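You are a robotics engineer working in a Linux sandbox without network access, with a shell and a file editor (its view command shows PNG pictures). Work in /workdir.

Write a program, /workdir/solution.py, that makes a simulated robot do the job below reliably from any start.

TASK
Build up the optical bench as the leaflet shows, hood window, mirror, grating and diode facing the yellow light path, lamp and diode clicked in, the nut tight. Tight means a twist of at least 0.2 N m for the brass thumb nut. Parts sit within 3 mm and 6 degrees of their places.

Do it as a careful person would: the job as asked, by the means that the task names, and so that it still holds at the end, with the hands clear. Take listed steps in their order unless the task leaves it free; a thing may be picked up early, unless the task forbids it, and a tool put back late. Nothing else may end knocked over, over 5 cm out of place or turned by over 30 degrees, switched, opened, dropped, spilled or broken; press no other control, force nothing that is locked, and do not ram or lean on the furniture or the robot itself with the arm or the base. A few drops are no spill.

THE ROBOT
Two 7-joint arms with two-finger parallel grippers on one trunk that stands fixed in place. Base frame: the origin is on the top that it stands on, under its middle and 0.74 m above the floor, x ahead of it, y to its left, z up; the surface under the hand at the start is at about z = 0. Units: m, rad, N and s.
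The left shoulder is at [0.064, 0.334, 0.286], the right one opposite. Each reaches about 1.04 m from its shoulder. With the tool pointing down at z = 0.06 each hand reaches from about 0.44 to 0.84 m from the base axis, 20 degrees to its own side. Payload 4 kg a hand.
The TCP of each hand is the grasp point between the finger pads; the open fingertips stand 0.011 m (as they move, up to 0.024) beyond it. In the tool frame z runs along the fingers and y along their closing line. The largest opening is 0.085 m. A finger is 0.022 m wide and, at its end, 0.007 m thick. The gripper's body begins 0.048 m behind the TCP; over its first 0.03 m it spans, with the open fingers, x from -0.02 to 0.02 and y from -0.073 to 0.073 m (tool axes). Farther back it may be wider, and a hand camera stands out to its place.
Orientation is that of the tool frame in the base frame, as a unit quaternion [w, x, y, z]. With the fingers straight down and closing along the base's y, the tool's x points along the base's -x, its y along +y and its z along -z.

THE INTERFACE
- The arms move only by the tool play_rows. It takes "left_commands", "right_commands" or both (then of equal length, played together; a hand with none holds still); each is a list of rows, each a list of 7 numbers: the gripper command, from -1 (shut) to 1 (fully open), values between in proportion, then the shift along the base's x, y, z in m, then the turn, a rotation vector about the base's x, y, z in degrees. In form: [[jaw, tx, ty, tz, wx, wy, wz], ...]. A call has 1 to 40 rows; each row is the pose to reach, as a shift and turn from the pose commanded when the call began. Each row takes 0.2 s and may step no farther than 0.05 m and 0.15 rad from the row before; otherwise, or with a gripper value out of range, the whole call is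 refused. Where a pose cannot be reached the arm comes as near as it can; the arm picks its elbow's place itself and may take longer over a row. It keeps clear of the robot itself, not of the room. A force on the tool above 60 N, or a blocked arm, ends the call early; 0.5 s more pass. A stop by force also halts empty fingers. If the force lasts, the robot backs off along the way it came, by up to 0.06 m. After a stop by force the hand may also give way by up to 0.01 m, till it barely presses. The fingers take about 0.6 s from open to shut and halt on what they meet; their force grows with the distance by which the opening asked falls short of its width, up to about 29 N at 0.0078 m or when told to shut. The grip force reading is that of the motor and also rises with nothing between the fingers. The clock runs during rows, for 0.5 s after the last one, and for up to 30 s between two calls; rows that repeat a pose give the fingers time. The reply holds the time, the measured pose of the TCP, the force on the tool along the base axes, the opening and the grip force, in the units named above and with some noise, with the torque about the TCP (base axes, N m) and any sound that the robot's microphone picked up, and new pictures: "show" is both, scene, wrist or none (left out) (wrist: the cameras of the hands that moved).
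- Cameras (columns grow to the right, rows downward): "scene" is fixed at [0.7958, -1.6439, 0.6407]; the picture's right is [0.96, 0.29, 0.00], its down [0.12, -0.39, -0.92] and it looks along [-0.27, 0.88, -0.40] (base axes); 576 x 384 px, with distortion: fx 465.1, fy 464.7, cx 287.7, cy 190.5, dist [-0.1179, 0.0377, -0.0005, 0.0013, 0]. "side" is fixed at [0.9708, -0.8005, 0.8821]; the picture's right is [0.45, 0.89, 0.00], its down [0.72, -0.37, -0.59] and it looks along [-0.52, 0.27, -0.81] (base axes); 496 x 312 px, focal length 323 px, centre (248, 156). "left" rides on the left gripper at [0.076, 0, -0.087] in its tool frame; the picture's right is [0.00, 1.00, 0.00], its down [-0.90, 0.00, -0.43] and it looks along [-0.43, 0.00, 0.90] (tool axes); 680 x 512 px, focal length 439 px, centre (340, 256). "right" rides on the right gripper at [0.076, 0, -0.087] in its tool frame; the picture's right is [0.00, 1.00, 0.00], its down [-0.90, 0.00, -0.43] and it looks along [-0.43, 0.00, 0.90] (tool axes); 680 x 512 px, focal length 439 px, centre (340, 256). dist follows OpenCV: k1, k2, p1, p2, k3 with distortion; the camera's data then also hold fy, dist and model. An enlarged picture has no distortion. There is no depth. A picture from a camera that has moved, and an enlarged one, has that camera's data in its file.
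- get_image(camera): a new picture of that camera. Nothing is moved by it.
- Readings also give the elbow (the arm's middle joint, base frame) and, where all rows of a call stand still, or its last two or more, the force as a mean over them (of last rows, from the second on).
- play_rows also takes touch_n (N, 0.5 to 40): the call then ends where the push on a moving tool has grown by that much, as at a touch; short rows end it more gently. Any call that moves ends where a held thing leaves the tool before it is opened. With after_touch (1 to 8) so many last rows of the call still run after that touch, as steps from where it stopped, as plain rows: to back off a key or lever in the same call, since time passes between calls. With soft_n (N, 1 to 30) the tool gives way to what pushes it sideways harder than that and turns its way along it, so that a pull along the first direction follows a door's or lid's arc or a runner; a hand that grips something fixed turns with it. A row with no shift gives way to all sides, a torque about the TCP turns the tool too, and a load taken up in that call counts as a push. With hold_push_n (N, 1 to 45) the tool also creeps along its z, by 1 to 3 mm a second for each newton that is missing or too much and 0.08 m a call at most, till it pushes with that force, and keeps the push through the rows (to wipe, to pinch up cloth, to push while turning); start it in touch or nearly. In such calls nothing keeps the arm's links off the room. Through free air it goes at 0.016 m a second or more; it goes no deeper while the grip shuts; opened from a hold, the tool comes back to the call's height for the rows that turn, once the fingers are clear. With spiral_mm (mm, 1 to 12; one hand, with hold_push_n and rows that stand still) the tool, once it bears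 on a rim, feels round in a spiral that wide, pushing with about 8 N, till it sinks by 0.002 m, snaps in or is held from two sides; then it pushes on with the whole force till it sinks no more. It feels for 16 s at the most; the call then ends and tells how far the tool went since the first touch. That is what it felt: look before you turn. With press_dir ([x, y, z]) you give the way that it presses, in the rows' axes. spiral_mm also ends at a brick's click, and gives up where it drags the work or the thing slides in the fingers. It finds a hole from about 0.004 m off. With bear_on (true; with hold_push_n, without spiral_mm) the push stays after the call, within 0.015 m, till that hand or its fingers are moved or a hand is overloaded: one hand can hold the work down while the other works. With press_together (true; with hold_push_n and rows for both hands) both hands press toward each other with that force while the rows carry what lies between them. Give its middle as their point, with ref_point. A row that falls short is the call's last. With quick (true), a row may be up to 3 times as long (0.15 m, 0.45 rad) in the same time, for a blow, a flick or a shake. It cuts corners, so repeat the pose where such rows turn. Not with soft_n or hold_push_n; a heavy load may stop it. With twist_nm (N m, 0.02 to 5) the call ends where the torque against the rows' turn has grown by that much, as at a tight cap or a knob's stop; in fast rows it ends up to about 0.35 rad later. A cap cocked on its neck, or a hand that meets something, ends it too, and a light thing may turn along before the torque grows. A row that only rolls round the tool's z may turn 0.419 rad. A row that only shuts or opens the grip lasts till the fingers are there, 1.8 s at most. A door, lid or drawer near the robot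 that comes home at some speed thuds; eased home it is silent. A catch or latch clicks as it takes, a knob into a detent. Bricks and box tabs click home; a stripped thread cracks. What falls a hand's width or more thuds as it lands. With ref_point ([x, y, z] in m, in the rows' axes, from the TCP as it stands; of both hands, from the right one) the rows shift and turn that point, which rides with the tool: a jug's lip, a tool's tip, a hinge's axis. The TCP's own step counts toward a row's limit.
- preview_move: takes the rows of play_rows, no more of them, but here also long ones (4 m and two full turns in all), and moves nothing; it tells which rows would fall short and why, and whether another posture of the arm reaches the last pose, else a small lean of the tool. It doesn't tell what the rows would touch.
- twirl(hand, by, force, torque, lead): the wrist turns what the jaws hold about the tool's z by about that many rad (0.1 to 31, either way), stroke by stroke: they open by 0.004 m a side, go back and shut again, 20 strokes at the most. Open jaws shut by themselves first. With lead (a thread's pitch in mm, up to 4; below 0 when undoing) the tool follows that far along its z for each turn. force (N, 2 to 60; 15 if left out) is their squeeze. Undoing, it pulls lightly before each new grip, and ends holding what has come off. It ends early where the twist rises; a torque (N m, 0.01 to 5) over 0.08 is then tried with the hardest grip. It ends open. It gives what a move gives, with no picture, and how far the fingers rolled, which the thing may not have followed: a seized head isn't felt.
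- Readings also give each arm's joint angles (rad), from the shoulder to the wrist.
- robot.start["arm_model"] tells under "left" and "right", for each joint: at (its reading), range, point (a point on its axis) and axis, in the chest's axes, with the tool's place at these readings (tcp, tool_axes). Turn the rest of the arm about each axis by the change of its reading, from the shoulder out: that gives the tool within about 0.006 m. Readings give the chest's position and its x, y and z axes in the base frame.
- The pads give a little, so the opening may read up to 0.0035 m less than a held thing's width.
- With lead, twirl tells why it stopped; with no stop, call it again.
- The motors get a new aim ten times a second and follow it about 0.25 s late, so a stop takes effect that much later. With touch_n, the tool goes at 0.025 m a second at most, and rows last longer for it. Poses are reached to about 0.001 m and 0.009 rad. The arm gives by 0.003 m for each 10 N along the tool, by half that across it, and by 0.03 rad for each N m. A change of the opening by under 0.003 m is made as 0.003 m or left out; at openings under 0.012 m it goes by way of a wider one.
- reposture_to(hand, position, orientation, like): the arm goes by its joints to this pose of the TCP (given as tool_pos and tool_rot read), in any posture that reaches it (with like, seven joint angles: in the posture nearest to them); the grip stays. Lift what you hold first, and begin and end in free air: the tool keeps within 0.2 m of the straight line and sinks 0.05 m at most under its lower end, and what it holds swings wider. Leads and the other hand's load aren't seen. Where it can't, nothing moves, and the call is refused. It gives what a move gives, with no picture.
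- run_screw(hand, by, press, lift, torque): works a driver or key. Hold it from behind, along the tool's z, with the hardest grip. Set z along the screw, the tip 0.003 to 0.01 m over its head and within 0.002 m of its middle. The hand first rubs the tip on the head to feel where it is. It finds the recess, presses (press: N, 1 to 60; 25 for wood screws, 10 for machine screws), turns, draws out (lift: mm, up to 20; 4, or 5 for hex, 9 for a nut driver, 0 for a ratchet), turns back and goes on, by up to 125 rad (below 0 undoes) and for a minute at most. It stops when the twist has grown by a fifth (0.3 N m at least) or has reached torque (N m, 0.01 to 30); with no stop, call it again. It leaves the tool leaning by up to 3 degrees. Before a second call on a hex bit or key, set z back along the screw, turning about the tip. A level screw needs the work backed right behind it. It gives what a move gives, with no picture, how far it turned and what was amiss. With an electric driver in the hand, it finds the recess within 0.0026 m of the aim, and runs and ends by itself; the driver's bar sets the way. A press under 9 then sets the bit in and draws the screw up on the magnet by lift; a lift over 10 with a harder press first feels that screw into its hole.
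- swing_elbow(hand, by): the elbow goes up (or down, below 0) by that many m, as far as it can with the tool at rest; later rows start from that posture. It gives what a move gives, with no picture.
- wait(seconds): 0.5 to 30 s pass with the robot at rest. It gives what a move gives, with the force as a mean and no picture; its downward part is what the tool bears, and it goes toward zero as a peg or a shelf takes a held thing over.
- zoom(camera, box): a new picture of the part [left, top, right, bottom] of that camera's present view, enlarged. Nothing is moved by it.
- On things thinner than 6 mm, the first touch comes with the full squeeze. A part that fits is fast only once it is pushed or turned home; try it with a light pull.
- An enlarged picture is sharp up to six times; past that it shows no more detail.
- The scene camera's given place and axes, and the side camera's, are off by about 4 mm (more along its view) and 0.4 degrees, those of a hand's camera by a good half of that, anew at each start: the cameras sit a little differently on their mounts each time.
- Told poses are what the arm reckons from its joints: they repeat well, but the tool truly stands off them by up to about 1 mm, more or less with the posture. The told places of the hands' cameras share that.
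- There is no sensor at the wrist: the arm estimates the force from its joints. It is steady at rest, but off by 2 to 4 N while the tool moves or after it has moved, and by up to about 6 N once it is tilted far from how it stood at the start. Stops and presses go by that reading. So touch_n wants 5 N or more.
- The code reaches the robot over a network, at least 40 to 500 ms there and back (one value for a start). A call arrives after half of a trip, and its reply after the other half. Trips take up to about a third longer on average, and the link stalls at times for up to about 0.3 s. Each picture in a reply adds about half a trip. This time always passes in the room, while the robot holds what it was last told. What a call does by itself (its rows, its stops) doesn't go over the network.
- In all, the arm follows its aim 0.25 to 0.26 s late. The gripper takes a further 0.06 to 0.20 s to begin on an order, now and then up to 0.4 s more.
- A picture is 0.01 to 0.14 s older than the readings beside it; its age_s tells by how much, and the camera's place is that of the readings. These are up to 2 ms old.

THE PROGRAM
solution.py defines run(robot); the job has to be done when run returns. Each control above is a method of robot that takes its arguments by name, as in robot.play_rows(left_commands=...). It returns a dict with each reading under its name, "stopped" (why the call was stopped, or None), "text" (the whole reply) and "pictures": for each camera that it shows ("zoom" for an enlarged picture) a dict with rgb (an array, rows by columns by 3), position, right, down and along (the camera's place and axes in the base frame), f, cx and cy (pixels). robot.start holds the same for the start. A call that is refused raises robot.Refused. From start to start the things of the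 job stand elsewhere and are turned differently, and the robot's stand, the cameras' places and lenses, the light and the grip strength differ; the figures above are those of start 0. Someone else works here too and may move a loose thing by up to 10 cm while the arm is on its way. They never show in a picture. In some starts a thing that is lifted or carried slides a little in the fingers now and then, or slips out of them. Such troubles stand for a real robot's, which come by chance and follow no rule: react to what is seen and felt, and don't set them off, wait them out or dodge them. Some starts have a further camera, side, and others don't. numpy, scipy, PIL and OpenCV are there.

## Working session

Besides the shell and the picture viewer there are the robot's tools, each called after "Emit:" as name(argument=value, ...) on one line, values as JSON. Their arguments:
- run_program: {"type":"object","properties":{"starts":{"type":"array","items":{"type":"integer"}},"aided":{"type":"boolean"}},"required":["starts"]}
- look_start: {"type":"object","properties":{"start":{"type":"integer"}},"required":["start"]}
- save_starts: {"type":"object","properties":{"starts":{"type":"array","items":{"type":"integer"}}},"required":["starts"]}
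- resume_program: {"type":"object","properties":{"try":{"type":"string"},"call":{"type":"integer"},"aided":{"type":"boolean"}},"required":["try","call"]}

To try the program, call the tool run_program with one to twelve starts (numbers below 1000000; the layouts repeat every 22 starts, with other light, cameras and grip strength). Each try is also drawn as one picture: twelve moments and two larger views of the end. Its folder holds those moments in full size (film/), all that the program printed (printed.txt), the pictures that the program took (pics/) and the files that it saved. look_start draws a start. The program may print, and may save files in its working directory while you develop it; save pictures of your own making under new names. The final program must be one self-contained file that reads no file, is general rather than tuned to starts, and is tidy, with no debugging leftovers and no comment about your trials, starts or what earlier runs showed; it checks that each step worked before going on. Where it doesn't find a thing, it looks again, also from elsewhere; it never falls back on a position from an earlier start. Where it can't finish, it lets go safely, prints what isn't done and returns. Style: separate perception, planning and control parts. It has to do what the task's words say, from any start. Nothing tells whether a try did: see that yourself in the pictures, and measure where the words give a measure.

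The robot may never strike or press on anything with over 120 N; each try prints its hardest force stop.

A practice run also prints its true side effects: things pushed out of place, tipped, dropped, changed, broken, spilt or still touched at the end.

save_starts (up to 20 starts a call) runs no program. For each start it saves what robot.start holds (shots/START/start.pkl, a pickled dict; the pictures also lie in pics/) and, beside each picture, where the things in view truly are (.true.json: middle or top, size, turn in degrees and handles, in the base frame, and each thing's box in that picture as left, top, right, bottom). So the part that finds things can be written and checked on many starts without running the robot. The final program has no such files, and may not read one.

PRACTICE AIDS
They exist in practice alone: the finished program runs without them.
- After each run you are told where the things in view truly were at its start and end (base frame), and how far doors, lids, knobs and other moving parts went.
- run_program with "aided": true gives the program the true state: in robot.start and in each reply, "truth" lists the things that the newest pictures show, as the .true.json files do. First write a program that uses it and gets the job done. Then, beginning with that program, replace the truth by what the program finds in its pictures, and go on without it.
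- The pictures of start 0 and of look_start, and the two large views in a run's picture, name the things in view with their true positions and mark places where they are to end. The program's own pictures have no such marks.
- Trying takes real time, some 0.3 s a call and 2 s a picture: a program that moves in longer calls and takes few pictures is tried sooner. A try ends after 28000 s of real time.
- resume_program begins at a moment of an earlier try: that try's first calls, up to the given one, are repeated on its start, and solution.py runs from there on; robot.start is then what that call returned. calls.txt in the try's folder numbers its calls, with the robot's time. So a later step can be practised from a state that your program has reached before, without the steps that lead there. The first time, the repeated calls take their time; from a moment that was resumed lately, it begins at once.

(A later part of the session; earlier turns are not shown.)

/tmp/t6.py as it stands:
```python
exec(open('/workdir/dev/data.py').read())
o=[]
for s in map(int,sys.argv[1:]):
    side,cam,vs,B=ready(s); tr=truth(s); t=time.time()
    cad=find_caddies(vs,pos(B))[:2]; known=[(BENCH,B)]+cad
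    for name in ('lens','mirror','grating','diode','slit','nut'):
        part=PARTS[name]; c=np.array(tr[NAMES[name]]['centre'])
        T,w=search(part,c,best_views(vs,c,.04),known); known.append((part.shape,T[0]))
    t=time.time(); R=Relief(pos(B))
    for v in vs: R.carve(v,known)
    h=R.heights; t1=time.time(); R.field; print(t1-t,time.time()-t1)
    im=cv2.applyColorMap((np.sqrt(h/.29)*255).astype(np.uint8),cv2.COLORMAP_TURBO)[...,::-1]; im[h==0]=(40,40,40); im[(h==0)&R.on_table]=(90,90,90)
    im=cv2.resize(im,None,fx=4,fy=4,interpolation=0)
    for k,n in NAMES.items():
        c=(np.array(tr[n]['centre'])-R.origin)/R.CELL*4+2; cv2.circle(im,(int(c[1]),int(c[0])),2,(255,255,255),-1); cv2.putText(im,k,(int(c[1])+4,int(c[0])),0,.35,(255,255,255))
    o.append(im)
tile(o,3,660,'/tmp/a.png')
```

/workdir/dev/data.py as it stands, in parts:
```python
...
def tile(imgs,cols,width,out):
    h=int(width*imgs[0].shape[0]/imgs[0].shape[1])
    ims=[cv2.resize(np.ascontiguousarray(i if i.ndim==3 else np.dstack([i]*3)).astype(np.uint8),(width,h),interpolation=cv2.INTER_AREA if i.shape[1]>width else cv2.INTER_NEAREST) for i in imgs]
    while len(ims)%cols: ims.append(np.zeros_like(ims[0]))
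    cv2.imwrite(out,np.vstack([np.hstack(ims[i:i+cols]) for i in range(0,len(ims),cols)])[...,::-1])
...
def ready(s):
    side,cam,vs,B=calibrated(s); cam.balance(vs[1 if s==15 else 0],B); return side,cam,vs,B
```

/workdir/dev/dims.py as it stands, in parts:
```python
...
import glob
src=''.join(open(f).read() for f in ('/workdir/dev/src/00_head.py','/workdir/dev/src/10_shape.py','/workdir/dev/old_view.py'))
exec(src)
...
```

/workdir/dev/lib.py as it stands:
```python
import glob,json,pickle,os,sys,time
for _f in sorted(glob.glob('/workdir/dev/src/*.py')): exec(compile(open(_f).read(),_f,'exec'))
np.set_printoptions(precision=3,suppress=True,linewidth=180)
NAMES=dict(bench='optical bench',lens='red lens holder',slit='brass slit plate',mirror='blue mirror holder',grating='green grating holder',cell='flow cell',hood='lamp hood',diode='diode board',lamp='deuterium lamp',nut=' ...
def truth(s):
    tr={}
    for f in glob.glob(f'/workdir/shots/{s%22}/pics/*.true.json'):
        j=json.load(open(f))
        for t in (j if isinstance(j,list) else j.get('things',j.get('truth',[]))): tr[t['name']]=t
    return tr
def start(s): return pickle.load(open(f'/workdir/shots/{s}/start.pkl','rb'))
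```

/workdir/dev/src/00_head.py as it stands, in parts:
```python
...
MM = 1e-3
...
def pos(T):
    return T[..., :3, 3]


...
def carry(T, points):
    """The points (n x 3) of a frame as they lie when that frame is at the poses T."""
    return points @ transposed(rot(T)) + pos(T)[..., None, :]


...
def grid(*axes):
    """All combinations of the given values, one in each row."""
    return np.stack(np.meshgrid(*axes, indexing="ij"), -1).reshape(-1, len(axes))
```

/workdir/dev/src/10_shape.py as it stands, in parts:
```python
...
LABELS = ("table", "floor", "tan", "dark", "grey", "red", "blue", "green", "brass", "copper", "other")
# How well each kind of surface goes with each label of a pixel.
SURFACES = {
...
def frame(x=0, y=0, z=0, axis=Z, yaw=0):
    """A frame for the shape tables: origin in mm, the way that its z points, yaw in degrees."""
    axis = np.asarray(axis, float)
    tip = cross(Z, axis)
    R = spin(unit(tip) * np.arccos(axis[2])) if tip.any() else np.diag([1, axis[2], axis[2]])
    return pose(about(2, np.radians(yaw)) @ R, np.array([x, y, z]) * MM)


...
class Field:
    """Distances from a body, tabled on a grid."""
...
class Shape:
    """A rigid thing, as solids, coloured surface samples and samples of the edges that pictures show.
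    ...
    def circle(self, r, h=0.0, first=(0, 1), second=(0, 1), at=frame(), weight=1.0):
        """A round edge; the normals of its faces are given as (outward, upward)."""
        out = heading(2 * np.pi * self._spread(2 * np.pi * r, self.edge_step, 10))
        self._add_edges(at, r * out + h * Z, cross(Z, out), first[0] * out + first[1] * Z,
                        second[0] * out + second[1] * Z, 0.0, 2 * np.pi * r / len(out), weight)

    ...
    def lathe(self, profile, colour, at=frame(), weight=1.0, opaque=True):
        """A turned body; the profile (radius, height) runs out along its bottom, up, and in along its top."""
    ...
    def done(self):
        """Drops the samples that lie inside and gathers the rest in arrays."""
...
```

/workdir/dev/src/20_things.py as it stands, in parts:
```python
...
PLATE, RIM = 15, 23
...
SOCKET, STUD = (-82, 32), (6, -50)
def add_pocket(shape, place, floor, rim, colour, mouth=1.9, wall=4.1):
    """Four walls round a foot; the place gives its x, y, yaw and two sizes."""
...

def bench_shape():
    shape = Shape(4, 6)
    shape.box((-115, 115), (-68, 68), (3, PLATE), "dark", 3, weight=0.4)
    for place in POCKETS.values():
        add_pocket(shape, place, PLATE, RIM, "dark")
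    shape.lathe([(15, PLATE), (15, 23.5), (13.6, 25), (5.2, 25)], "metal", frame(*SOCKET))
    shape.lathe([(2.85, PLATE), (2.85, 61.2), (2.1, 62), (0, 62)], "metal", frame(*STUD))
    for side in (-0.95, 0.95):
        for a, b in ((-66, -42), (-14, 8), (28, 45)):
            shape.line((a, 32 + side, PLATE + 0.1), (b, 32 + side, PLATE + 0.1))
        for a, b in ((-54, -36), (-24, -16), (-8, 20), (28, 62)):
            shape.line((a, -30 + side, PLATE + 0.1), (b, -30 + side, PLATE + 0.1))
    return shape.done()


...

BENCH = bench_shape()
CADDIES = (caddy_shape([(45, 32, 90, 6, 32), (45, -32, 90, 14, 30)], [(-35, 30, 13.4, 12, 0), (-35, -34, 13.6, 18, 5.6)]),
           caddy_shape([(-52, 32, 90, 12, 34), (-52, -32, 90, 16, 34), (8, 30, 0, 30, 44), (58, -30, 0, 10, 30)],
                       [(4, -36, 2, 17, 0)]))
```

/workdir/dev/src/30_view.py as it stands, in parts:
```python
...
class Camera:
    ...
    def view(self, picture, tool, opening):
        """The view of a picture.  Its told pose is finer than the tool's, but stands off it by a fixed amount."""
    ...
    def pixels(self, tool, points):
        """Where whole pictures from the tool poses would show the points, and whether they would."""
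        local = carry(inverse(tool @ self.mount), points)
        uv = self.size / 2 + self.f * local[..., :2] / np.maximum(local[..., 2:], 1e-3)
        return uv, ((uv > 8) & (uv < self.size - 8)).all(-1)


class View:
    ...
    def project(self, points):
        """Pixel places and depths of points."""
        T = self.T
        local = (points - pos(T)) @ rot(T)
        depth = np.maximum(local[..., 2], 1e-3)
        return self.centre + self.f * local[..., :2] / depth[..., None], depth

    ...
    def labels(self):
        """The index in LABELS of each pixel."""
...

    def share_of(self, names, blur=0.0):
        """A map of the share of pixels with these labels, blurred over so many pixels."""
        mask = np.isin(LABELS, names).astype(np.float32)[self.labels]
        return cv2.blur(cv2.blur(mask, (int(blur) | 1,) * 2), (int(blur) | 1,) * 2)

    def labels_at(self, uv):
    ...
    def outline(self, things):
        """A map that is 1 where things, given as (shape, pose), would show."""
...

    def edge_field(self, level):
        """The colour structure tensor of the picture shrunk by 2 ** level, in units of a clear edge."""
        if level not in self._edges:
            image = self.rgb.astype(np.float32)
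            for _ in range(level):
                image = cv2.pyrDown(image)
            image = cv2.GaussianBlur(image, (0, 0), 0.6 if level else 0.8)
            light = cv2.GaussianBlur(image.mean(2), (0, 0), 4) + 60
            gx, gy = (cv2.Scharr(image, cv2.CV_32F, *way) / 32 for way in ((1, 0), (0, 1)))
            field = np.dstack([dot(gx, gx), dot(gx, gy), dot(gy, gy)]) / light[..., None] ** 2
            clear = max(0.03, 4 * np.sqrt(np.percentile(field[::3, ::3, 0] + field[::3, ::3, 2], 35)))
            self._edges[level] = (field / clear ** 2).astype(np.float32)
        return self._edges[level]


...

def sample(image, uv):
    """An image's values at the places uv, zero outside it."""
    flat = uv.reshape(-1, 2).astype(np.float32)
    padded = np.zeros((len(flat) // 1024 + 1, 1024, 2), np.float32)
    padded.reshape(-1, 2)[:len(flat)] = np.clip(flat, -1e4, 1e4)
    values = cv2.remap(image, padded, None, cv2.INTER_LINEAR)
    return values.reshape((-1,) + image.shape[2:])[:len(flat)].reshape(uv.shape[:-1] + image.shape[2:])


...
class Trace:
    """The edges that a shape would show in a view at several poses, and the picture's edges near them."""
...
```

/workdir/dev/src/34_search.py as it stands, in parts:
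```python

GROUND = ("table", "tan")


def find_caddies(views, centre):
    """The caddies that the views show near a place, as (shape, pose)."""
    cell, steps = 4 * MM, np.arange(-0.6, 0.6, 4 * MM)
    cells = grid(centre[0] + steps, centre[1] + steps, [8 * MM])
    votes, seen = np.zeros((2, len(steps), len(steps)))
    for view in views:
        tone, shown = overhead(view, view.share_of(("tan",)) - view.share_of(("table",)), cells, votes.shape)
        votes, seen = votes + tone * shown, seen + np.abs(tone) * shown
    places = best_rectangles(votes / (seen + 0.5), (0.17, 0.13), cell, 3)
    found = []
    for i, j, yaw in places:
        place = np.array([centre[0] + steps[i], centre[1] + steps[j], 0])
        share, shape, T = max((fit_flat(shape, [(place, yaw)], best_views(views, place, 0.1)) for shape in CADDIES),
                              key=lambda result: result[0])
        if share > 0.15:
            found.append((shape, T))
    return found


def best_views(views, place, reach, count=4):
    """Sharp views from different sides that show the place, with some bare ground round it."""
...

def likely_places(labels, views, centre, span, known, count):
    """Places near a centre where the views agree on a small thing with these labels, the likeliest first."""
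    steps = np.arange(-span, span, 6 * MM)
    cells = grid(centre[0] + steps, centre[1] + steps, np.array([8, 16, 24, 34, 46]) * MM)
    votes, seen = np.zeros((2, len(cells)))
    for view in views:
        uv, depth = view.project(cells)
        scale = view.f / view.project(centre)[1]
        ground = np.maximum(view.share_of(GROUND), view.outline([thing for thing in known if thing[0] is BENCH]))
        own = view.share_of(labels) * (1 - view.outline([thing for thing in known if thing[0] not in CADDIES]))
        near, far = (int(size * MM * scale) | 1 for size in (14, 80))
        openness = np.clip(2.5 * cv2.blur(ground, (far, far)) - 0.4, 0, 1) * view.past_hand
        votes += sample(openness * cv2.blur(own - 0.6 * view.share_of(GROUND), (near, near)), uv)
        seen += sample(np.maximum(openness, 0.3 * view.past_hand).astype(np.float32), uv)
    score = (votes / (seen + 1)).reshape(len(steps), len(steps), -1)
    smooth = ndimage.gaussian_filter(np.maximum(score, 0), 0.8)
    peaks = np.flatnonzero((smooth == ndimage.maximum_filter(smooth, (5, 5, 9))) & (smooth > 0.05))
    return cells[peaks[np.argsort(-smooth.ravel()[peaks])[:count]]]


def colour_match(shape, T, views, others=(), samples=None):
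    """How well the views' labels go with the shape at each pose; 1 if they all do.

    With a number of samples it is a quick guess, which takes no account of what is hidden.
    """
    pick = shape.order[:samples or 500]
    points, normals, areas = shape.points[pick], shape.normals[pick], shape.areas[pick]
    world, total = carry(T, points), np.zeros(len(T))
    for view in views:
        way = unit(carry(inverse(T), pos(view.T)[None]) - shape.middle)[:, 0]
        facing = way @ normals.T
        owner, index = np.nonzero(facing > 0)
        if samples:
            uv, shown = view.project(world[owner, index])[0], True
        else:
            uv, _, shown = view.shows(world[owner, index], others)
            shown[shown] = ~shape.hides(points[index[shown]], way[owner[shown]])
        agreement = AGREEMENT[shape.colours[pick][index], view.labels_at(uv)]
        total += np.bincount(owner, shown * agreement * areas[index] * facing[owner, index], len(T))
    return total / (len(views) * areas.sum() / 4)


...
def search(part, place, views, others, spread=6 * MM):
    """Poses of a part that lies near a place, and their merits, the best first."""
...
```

View /tmp/a.png

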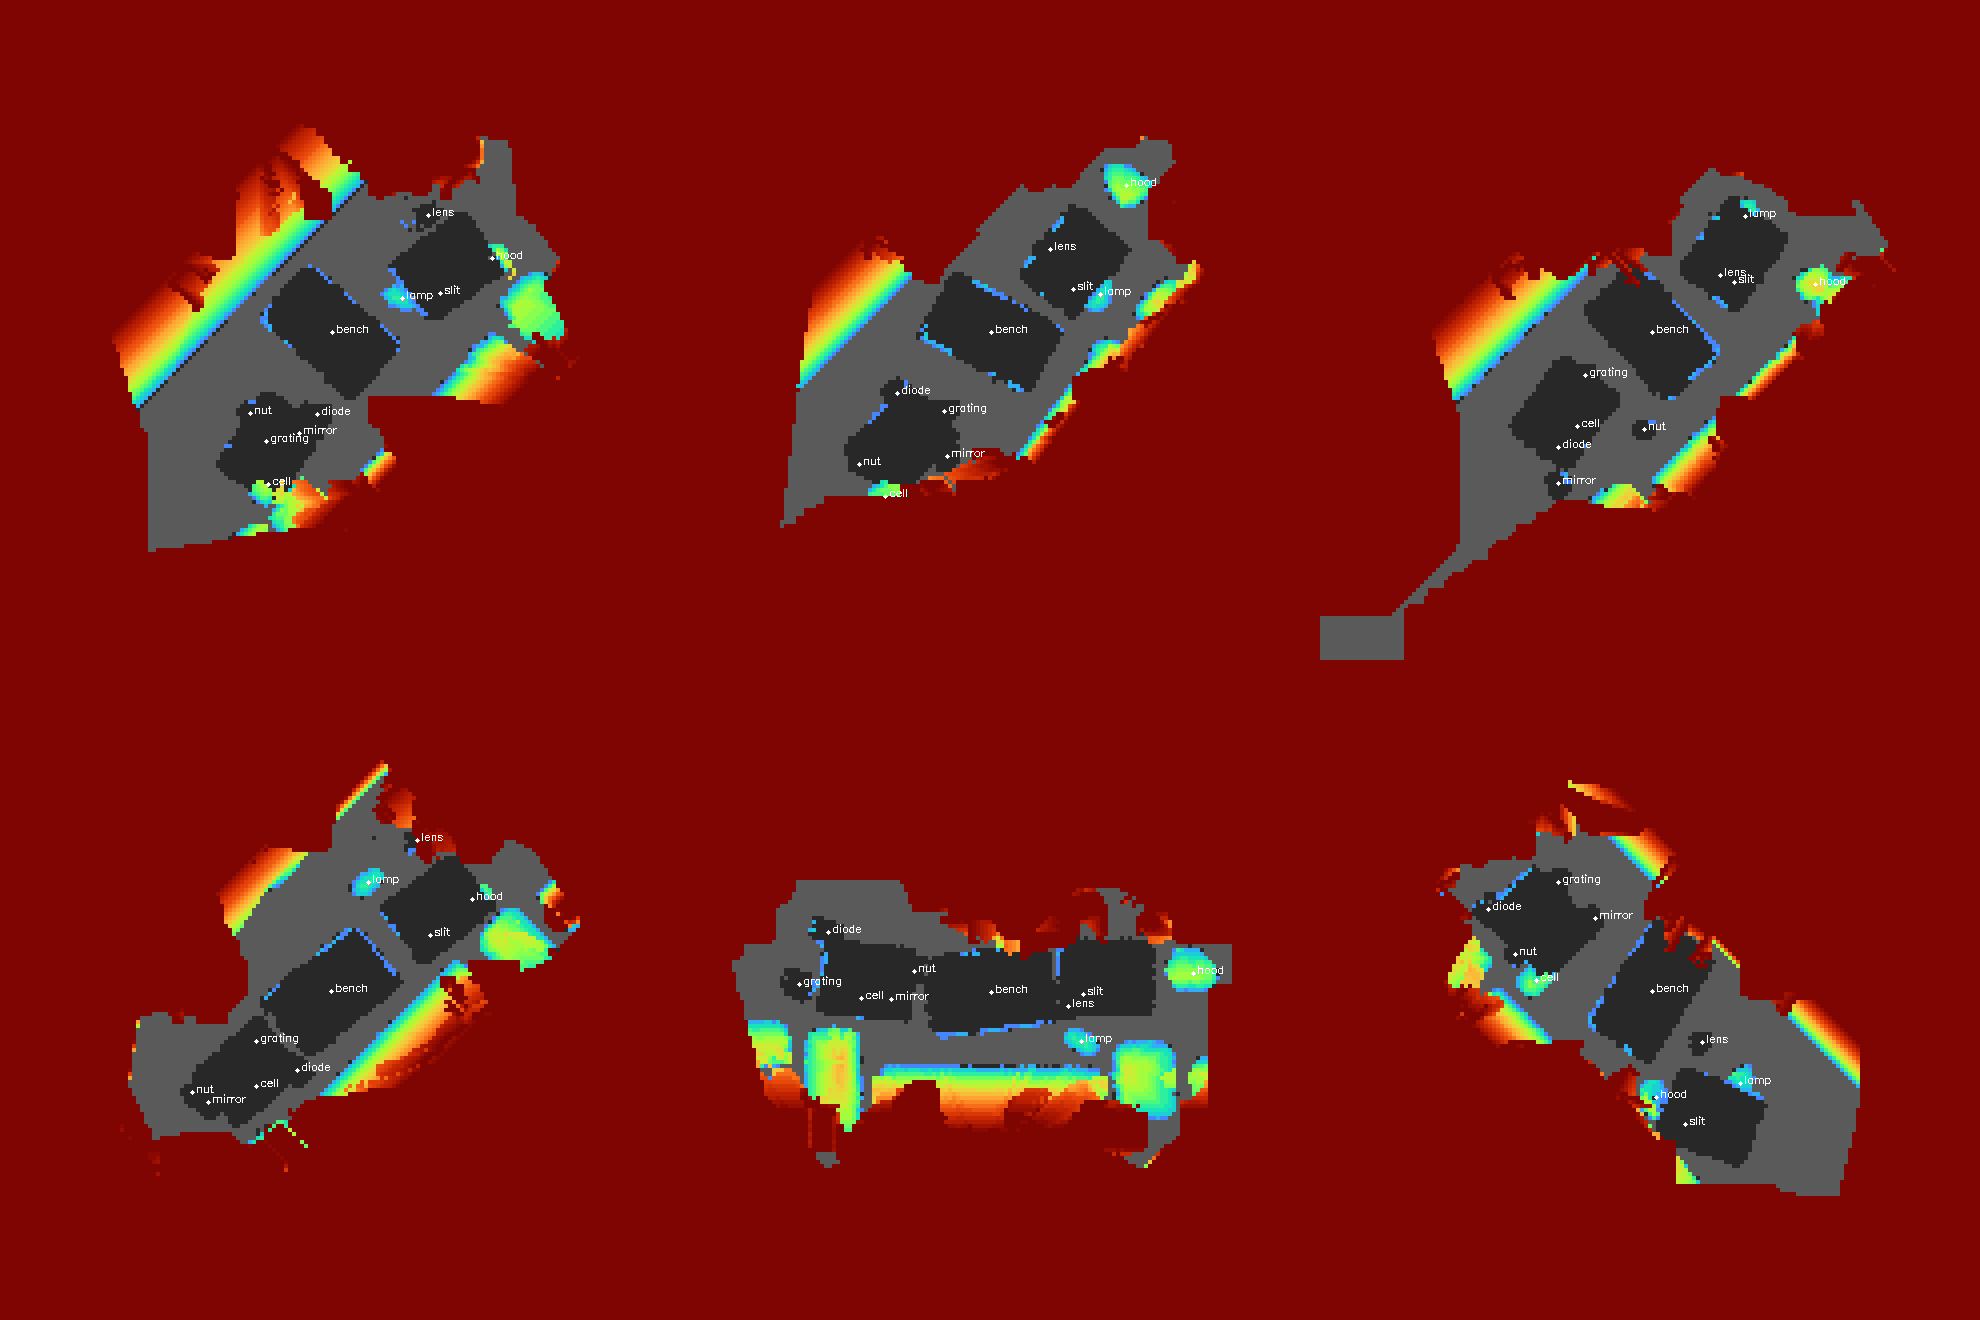

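```bash
cd /workdir && cat > dev/src/36_space.py <<'E'


class Relief:
    """The heights of whatever else stands round the bench: the space that no view has seen through."""

    CELL, SPAN, TOP = 8 * MM, 0.7, 0.288

    def __init__(self, centre):
        steps = np.arange(-self.SPAN, self.SPAN, self.CELL)
        self.axes = (centre[0] + steps, centre[1] + steps, np.arange(self.CELL / 2, self.TOP, self.CELL))
        self.solid = np.ones([len(axis) for axis in self.axes], bool)
        self.on_table = np.zeros(self.solid.shape[:2], bool)
        self.origin = np.array([axis[0] for axis in self.axes])

    def carve(self, view, known):
        """Clears the space through which a view sees the bare table, the floor or a known thing."""
        clear = view.explained(known)
        room = cv2.distanceTransform(np.pad(clear, 1), cv2.DIST_L2, 3)[1:-1, 1:-1]
        index = np.nonzero(self.solid)
        uv, depth = view.project(self.origin + self.CELL * np.column_stack(index))
        self.solid[index] = sample(room, uv) < 0.55 * self.CELL * view.f / depth
        uv = view.project(grid(*self.axes[:2], [0.0]))[0].reshape(self.on_table.shape + (2,))
        floor, ground = (sample(view.share_of(names, 13) * view.past_hand, uv) for names in (("floor",), ("floor",) + GROUND))
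        self.solid[..., 0] &= (floor < 0.15) | (ground < 0.7)
        self.on_table |= sample(view.share_of(("table",), 5) * clear, uv) > 0.95
        self.__dict__.pop("heights", None)
        self.__dict__.pop("field", None)

    @functools.cached_property
    def heights(self):
        """The tops of the uncleared columns that stand on the table; small holes in them are bridged."""
        heights = self.solid[..., 0] * self.CELL
        for k in range(1, self.solid.shape[2]):
            heights[self.solid[..., k] & (heights >= max(k - 3, 1) * self.CELL - MM)] = (k + 1) * self.CELL
        return heights

    @functools.cached_property
    def field(self):
        levels = np.arange(self.CELL / 2, self.TOP + 0.1, self.CELL)
        gaps = ndimage.distance_transform_edt(levels > self.heights[..., None])
        return Field((gaps - 0.7) * self.CELL, self.origin, self.CELL)
E
python3 - <<'E'
p='/workdir/dev/src/30_view.py'; s=open(p).read()
s=s.replace('''    def edge_field(self, level):''','''    def explained(self, known):
        """A map that is 1 where the picture shows the bare table or one of the known things."""
        def near(mask, size):
            return cv2.dilate(mask.astype(np.uint8), np.ones((int(size * self.f / 439) | 1,) * 2)) > 0

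        benches, caddies = ([thing for thing in known if thing[0] in kinds] for kinds in ((BENCH,), CADDIES))
        parts = [thing for thing in known if thing[0] not in (BENCH, *CADDIES)]
        edges = self.edge_field(0)
        clear = (self.labels == LABELS.index("table")) & (edges[..., 0] + edges[..., 2] < 0.5)
        clear |= near(self.outline(parts), 9)
        clear |= near(self.outline(caddies), 9) & ~near(~near(np.isin(LABELS, GROUND)[self.labels], 7), 7)
        clear |= near(self.outline(benches), 11) & ~near(~near(self.light < -0.3, 41), 41)
        return cv2.medianBlur((clear & self.past_hand).astype(np.uint8), 3)

    def edge_field(self, level):''')
open(p,'w').write(s)
p='/workdir/dev/src/34_search.py'; s=open(p).read()
s=s.replace('''GROUND = ("table", "tan")


''','')
open(p,'w').write(s)
p='/workdir/dev/src/10_shape.py'; s=open(p).read()
s=s.replace('''# How well each''','''GROUND = ("table", "tan")
# How well each''')
open(p,'w').write(s)
E
python3 /tmp/t6.py 0 2 4 8 15 16
```

```text
0.9072751998901367 0.07494425773620605
0.6573638916015625 0.07421183586120605
0.6501357555389404 0.07820749282836914
0.6362991333007812 0.07692217826843262
0.6273496150970459 0.07570576667785645
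0.6210505962371826 0.07440733909606934
```

View /tmp/a.png

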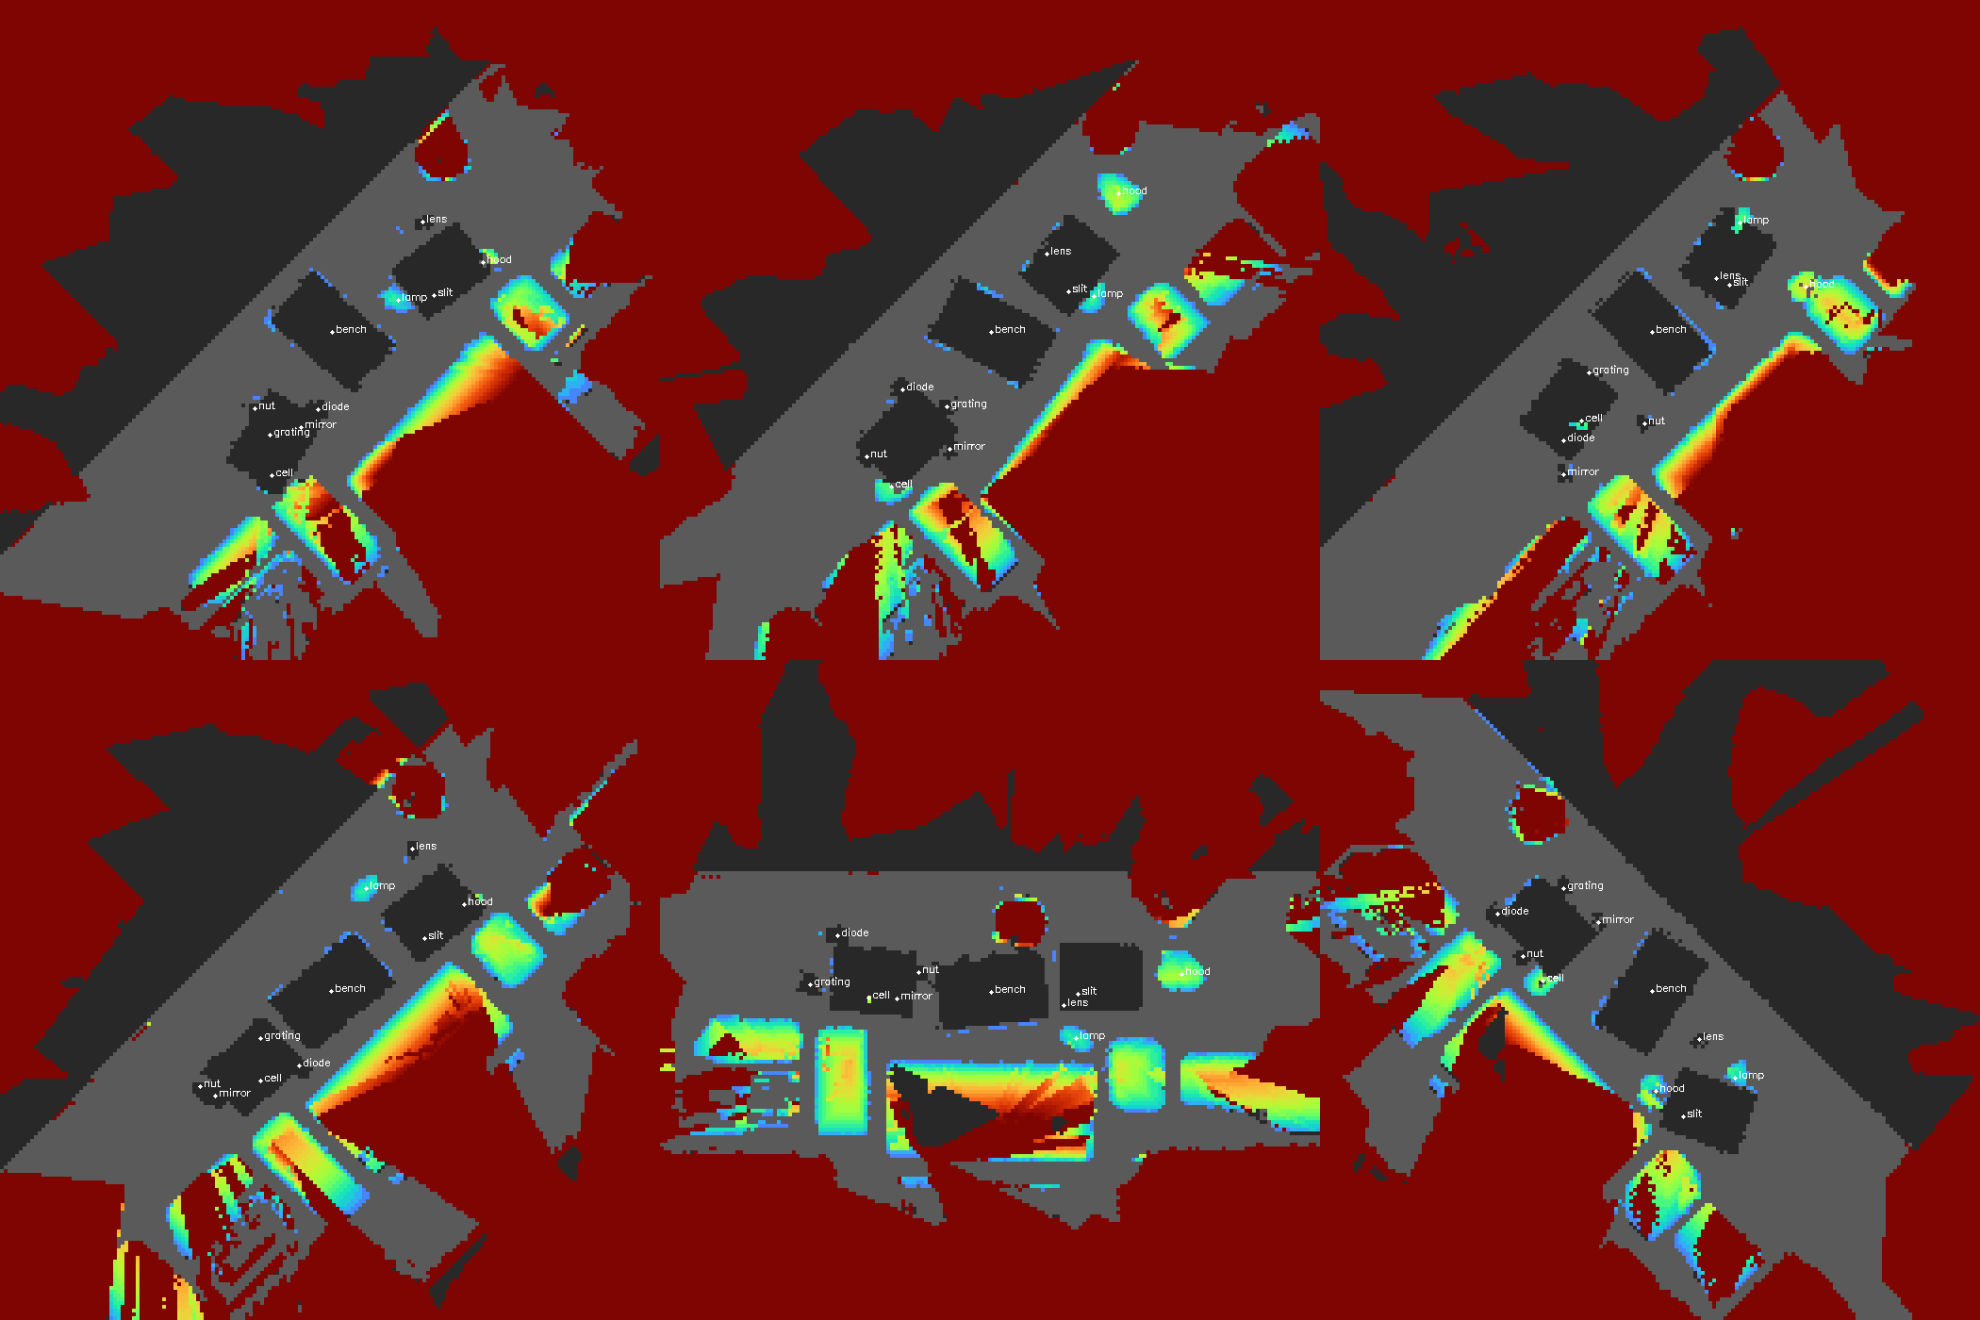

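```bash
cd /workdir && python3 - <<'E'
p='/workdir/dev/src/30_view.py'; s=open(p).read()
a=s.index('    def explained(self, known):'); b=s.index('    def edge_field')
s=s[:a]+'''    def explained(self, known):
        """A map that is 1 where the picture shows the bare table or one of the known things."""
        def near(mask, size):
            return cv2.dilate(mask.astype(np.uint8), np.ones((int(size * self.f / 439) | 1,) * 2)) > 0

        benches, caddies = ([thing for thing in known if thing[0] in kinds] for kinds in ((BENCH,), CADDIES))
        parts = [thing for thing in known if thing[0] not in (BENCH, *CADDIES)] + [(POSTS, T) for _, T in benches]
        edges = self.edge_field(0)
        clear = near(self.outline(parts), 9) | self.has("table") & (edges[..., 0] + edges[..., 2] < 0.5)
        for plates, bare in ((caddies, self.has(*GROUND)),
                             (benches, self.has("table") | self.has("dark", "grey") & (self.light < -0.3))):
            clear |= near(self.outline(plates), 15) & ~near(~near(bare, 9), 9)
        return cv2.medianBlur((clear & self.past_hand).astype(np.uint8), 3)

'''+s[b:]
s=s.replace('''    def share_of(self, names, blur=0.0):
        """A map of the share of pixels with these labels, blurred over so many pixels."""
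        mask = np.isin(LABELS, names).astype(np.float32)[self.labels]
        return cv2.blur(cv2.blur(mask, (int(blur) | 1,) * 2), (int(blur) | 1,) * 2)
''','''    def has(self, *names):
        """A map of the pixels with one of these labels."""
        return np.isin(LABELS, names)[self.labels]
''')
s=s.replace('''def sample(image, uv):''','''def blurred(image, size):
    return cv2.blur(image.astype(np.float32), (int(size) | 1,) * 2)


def sample(image, uv):''')
open(p,'w').write(s)
p='/workdir/dev/src/20_things.py'; s=open(p).read()
s=s.replace('''def bench_shape():
    shape = Shape(4, 6)
''','''def add_posts(shape):
    """The lamp's socket and the stud."""
    shape.lathe([(15, PLATE), (15, 23.5), (13.6, 25), (5.2, 25)], "metal", frame(*SOCKET))
    shape.lathe([(2.85, PLATE), (2.85, 61.2), (2.1, 62), (0, 62)], "metal", frame(*STUD))
    return shape


def bench_shape():
    shape = add_posts(Shape(4, 6))
''')
s=s.replace('''        add_pocket(shape, place, PLATE, RIM, "dark")
    shape.lathe([(15, PLATE), (15, 23.5), (13.6, 25), (5.2, 25)], "metal", frame(*SOCKET))
    shape.lathe([(2.85, PLATE), (2.85, 61.2), (2.1, 62), (0, 62)], "metal", frame(*STUD))
''','''        add_pocket(shape, place, PLATE, RIM, "dark")
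''')
s=s.replace('BENCH = bench_shape()','BENCH, POSTS = bench_shape(), add_posts(Shape()).done()')
open(p,'w').write(s)
p='/workdir/dev/src/36_space.py'; s=open(p).read()
s=s.replace('''        self.on_table = np.zeros(self.solid.shape[:2], bool)
''','''        self.on_table, self.on_floor = np.zeros((2,) + self.solid.shape[:2], bool)
''')
a=s.index('        floor, ground = (sample'); b=s.index('        self.__dict__.pop("heights"')
s=s[:a]+'''        floor, ground = (sample(blurred(view.has(*names) & view.past_hand, 17), uv) for names in (("floor",), ("floor", *GROUND)))
        self.on_floor |= (floor > 0.15) & (ground > 0.7)
        self.on_table |= sample(blurred(view.has("table") * clear, 5), uv) > 0.95
'''+s[b:]
s=s.replace('''        heights = self.solid[..., 0] * self.CELL
''','''        top = np.zeros(self.on_table.shape, np.uint8)
        cells = np.argwhere(ndimage.binary_opening(self.on_table, iterations=3))
        cv2.fillConvexPoly(top, cv2.convexHull(cells[:, ::-1].astype(np.int32)), 1)
        heights = self.CELL * (self.solid[..., 0] & ~(self.on_floor & ~ndimage.binary_erosion(top, iterations=3)))
''')
s+='''
    def is_bulky(self, places):
        """Whether places lie on something that is larger than any part."""
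        bulky = ndimage.binary_opening(self.heights > 0, np.ones((3, 3)), 4)
        bulky = ndimage.binary_dilation(bulky, np.ones((3, 3)), 3, self.heights > 0)
        return ndimage.map_coordinates(bulky, ((places - self.origin)[:, :2] / self.CELL).T, order=0, mode="nearest")
'''
open(p,'w').write(s)
p='/workdir/dev/src/34_search.py'; s=open(p).read()
s=s.replace('view.share_of(("tan",)) - view.share_of(("table",))','np.float32(view.has("tan")) - view.has("table")')
s=s.replace('''        if share > 0.15:
            found.append((shape, T))
    return found''','''        if share > 0.17:
            found.append((shape, T))
        print(round(share,2),end=' ')
    return found''')
a=s.index('def likely_places'); b=s.index('def colour_match')
s=s[:a]+'''def likely_places(labels, views, centre, span, known):
    """Places near a centre where the views agree on a small unknown thing with these labels, the likeliest first."""
    steps = np.arange(-span, span, 6 * MM)
    cells = grid(centre[0] + steps, centre[1] + steps, np.array([8, 16, 24, 34, 46]) * MM)
    votes, seen = np.zeros((2, len(cells)))
    for view in views:
        uv, scale = view.project(cells)[0], MM * view.f / view.project(centre)[1]
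        explained = view.explained(known)
        openness = np.clip(2.5 * blurred(explained, 90 * scale) - 0.5, 0, 1) * view.past_hand
        votes += sample(openness * blurred(view.has(*labels) * (1 - explained) - 0.4 * view.has(*GROUND), 14 * scale), uv)
        seen += sample(np.maximum(openness, np.float32(0.3) * view.past_hand), uv)
    score = ndimage.gaussian_filter(np.maximum(votes / (seen + 1), 0).reshape(len(steps), len(steps), -1), 0.8)
    peaks = np.flatnonzero((score == ndimage.maximum_filter(score, (5, 5, 9))) & (score > 0.05))
    return cells[peaks[np.argsort(-score.ravel()[peaks])]]


'''+s[b:]
open(p,'w').write(s)
E
cat > /tmp/t5.py <<'E'
exec(open('/workdir/dev/data.py').read())
for s in map(int,sys.argv[1:]):
    side,cam,vs,B=ready(s); tr=truth(s); t=time.time()
    print(s,end=' ');cad=find_caddies(vs,pos(B)); known=[(BENCH,B)]+cad
    print('caddies',[CADDIES.index(a) for a,T in cad],end=' ')
    for name in ('lens','mirror','grating','diode','slit','nut','cell','hood','lamp'):
        part=PARTS[name]; t=time.time(); c=np.array(tr[NAMES[name]]['centre'])
        if name in('lens','cell'):
            R=Relief(pos(B))
            for v in vs: R.carve(v,known)
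        pl=likely_places(part.labels,vs,pos(B),.55,known); pl=pl[~R.is_bulky(pl)]; d=np.linalg.norm(pl-c,axis=1); k=d.argmin(); t1=time.time()-t
        views=best_views(vs,pl[k],.04)
        T,w=search(part,pl[k],views,known)
        e=np.linalg.norm(carry(T[0],part.shape.middle[None])[0]-c)
        tilt=np.degrees(np.arccos(T[0,2,2]))
        bad=e>.003 or abs(tilt-tr[NAMES[name]]['tilt'])>6
        print('%s %d/%d %.2f'%(name[:4],k,len(pl),w[0]),'BAD(seed %.0f err %.1f %.0f/%d)'%(d[k]*1e3,e*1e3,tilt,tr[NAMES[name]]['tilt']) if bad else '',end='|')
        known.append((part.shape,T[0]))
    print()
E
export OMP_NUM_THREADS=1 OPENBLAS_NUM_THREADS=1; python3 /tmp/t5.py 0 1 2 3 4 5 6 7 8 > /tmp/o1 & python3 /tmp/t5.py 9 10 11 12 13 14 15 16 17 > /tmp/o2; wait; cat /tmp/o1 /tmp/o2
```

```text
0 0.51 0.45 0.2 caddies [0, 1, 0] lens 0/2 1.09 |mirr 0/1 0.95 |grat 0/2 1.01 |diod 0/1 1.24 |slit 1/2 0.83 |nut 0/1 1.28 |cell 3/31 0.34 BAD(seed 24 err 6.2 13/0)|hood 1/30 0.39 |lamp 1/29 0.41 |
1 0.53 0.52 caddies [0, 1] lens 0/1 1.04 |mirr 0/1 1.44 |grat 0/2 1.24 |diod 0/1 1.30 |slit 1/2 1.01 |nut 0/1 1.36 |cell 0/23 0.78 |hood 2/22 0.31 BAD(seed 25 err 11.5 89/86)|lamp 0/21 0.61 |
2 0.5 0.46 0.2 caddies [0, 1, 0] lens 0/1 0.94 |mirr 0/1 0.94 |grat 0/2 1.06 |diod 0/1 1.04 |slit 1/2 0.86 |nut 0/1 0.69 |cell 7/22 0.41 |hood 2/21 0.42 |lamp 0/19 0.34 |
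3 0.51 0.46 caddies [0, 1] lens 0/2 1.14 |mirr 0/1 1.00 |grat 0/2 1.12 |diod 0/1 1.49 |slit 0/1 0.96 |9 0.52 0.43 caddies [0, 1] lens 0/1 1.05 |mirr 0/1 1.03 |grat 0/2 1.07 |diod 0/1 0.91 |slit 1/2 0.96 |nut 0/1 0.92 |cell 0/24 0.81 |hood 0/23 0.50 |lamp 0/22 0.33 |
10 0.53 0.49 0.19 caddies [0, 1, 0] lens 0/2 1.09 |mirr 0/2 1.16 |grat 0/2 1.30 |diod 0/1 1.19 |slit 1/2 0.79 |nut 0/1 1.20 |cell 1/26 0.74 |hood 0/25 0.47 |lamp 0/24 0.58 |
11 0.48 0.5 0.17 caddies [1, 0] lens 0/2 1.00 |mirr 0/1 0.90 |grat 0/2 1.03 |diod 0/1 1.32 |slit 1/2 1.02 |nut 0/1 1.06 |cell 2/23 0.74 |hood 2/22 0.27 BAD(seed 16 err 5.1 4/0)|lamp 1/21 0.54 |
12 0.55 0.48 caddies [0, 1] lens 0/2 1.00 |mirr 0/1 1.08 |grat 1/2 1.13 |diod 0/1 1.34 |slit 1/2 0.99 |nut 0/1 1.35 |cell 1/24 0.81 |hood 1/23 -0.12 BAD(seed 86 err 85.3 23/66)|lamp 20/22 0.05 BAD(seed 251 err 251.5 168/94)|
13 0.43 0.51 0.16 caddies [1, 0] lens 0/1 1.10 |mirr 0/1 1.02 |grat 0/2 1.07 |diod 0/1 1.16 |slit 1/2 0.73 |nut 0/1 1.35 |cell 0/32 0.85 |hood 1/31 0.30 BAD(seed 24 err 4.6 91/86)|lamp 0/32 0.46 |
14 0.43 0.45 0.18 caddies [0, 1, 0] lens 0/2 0.94 |mirr 0/1 0.97 |grat 0/2 1.24 |diod 0/1 1.01 |slit 1/2 0.75 |nut 0/1 1.23 |cell 1/21 0.65 |hood 0/20 0.37 |lamp 0/19 0.38 |
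15 0.46 0.52 0.19 caddies [1, 0, 1] lens 0/1 1.02 |mirr 0/1 0.79 |grat 0/2 1.32 |diod 0/1 1.43 |slit 1/2 0.93 |nut 0/1 1.03 |cell 0/30 0.68 BAD(seed 22 err 2.7 9/0)|hood 3/29 0.50 |lamp 4/28 0.46 |
16 0.5 0.44 0.17 caddies [0, 1] lens 0/1 1.07 |mirr 0/1 0.93 |grat 0/2 0.89 |diod 0/1 0.93 |slit 1/2 0.87 |nut 0/1 1.33 |cell 0/24 0.60 |hood 14/23 0.25 BAD(seed 18 err 2.2 8/0)|lamp 2/21 0.41 |
17 0.49 0.41 0.18 caddies [0, 1, 1] lens 0/1 1.08 |mirr 0/1 1.05 |grat 0/2 0.90 |diod 0/1 1.09 |slit 1/2 0.88 |nut 0/1 1.19 BAD(seed 1 err 0.9 6/0)|cell 0/25 0.80 |hood 0/24 0.47 |lamp 0/23 0.13 BAD(seed 10 err 13.2 92/106)|Traceback (most recent call last):
  File "/tmp/t5.py", line 11, in <module>
    pl=likely_places(part.labels,vs,pos(B),.55,known); pl=pl[~R.is_bulky(pl)]; d=np.linalg.norm(pl-c,axis=1); k=d.argmin(); t1=time.time()-t
                                                                                                                ~~~~~~~~^^
ValueError: attempt to get argmin of an empty sequence
```

```bash
cd /workdir && sed -i 's/        if share > 0.17:/        if share > 0.3:/; /print(round(share,2)/d' dev/src/34_search.py && cat >> dev/data.py <<'E'
def draw(shape,T,v,others=(),slack=.8*MM,size=320,reach=None,marks=True):
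    c=carry(T,shape.middle[None]); uv,d=v.project(c); r=(reach or shape.reach*1.3)*v.f/d[0]; k=size/(2*r)
    A=np.array([[k,0,size/2-k*uv[0,0]],[0,k,size/2-k*uv[0,1]]])
    im=cv2.warpAffine(v.rgb,A,(size,size),flags=cv2.INTER_CUBIC)
    if marks:
        t=Trace(shape,T[None],v,slack,others)
        for p,s in zip(t.uv*k+A[:,2],t.support): cv2.circle(im,(int(p[0]*4),int(p[1]*4)),4,(0,255,0) if s>.3 else (255,160,0) if s>.12 else (255,0,0),-1,cv2.LINE_AA,2)
    return im
E
cat > /tmp/t7.py <<'E'
exec(open('/workdir/dev/data.py').read())
o=[]
name=sys.argv[1]
for s in map(int,sys.argv[2:]):
    side,cam,vs,B=ready(s); tr=truth(s); part=PARTS[name]; c=np.array(tr[NAMES[name]]['centre'])
    views=best_views(vs,c,.04); T,w=search(part,c,views,[],2*MM); print(s,w,np.linalg.norm(carry(T[0],part.shape.middle[None])[0]-c)*1e3)
    for v in (views*3)[:3]: o+=[draw(part.shape,T[0],v,marks=False),draw(part.shape,T[0],v)]
tile(o,6,320,'/tmp/a.png')
E
python3 /tmp/t7.py hood 1 11 12 16
```

```text
1 [0.558 0.507 0.505 0.504 0.491] 1.3688862302130222
11 [0.373 0.294 0.293 0.28  0.276] 1.7623536656107828
12 [0.724 0.718 0.621 0.606 0.59 ] 0.8789033500193156
16 [0.335 0.28  0.258 0.247 0.233] 2.2962271964918357
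```

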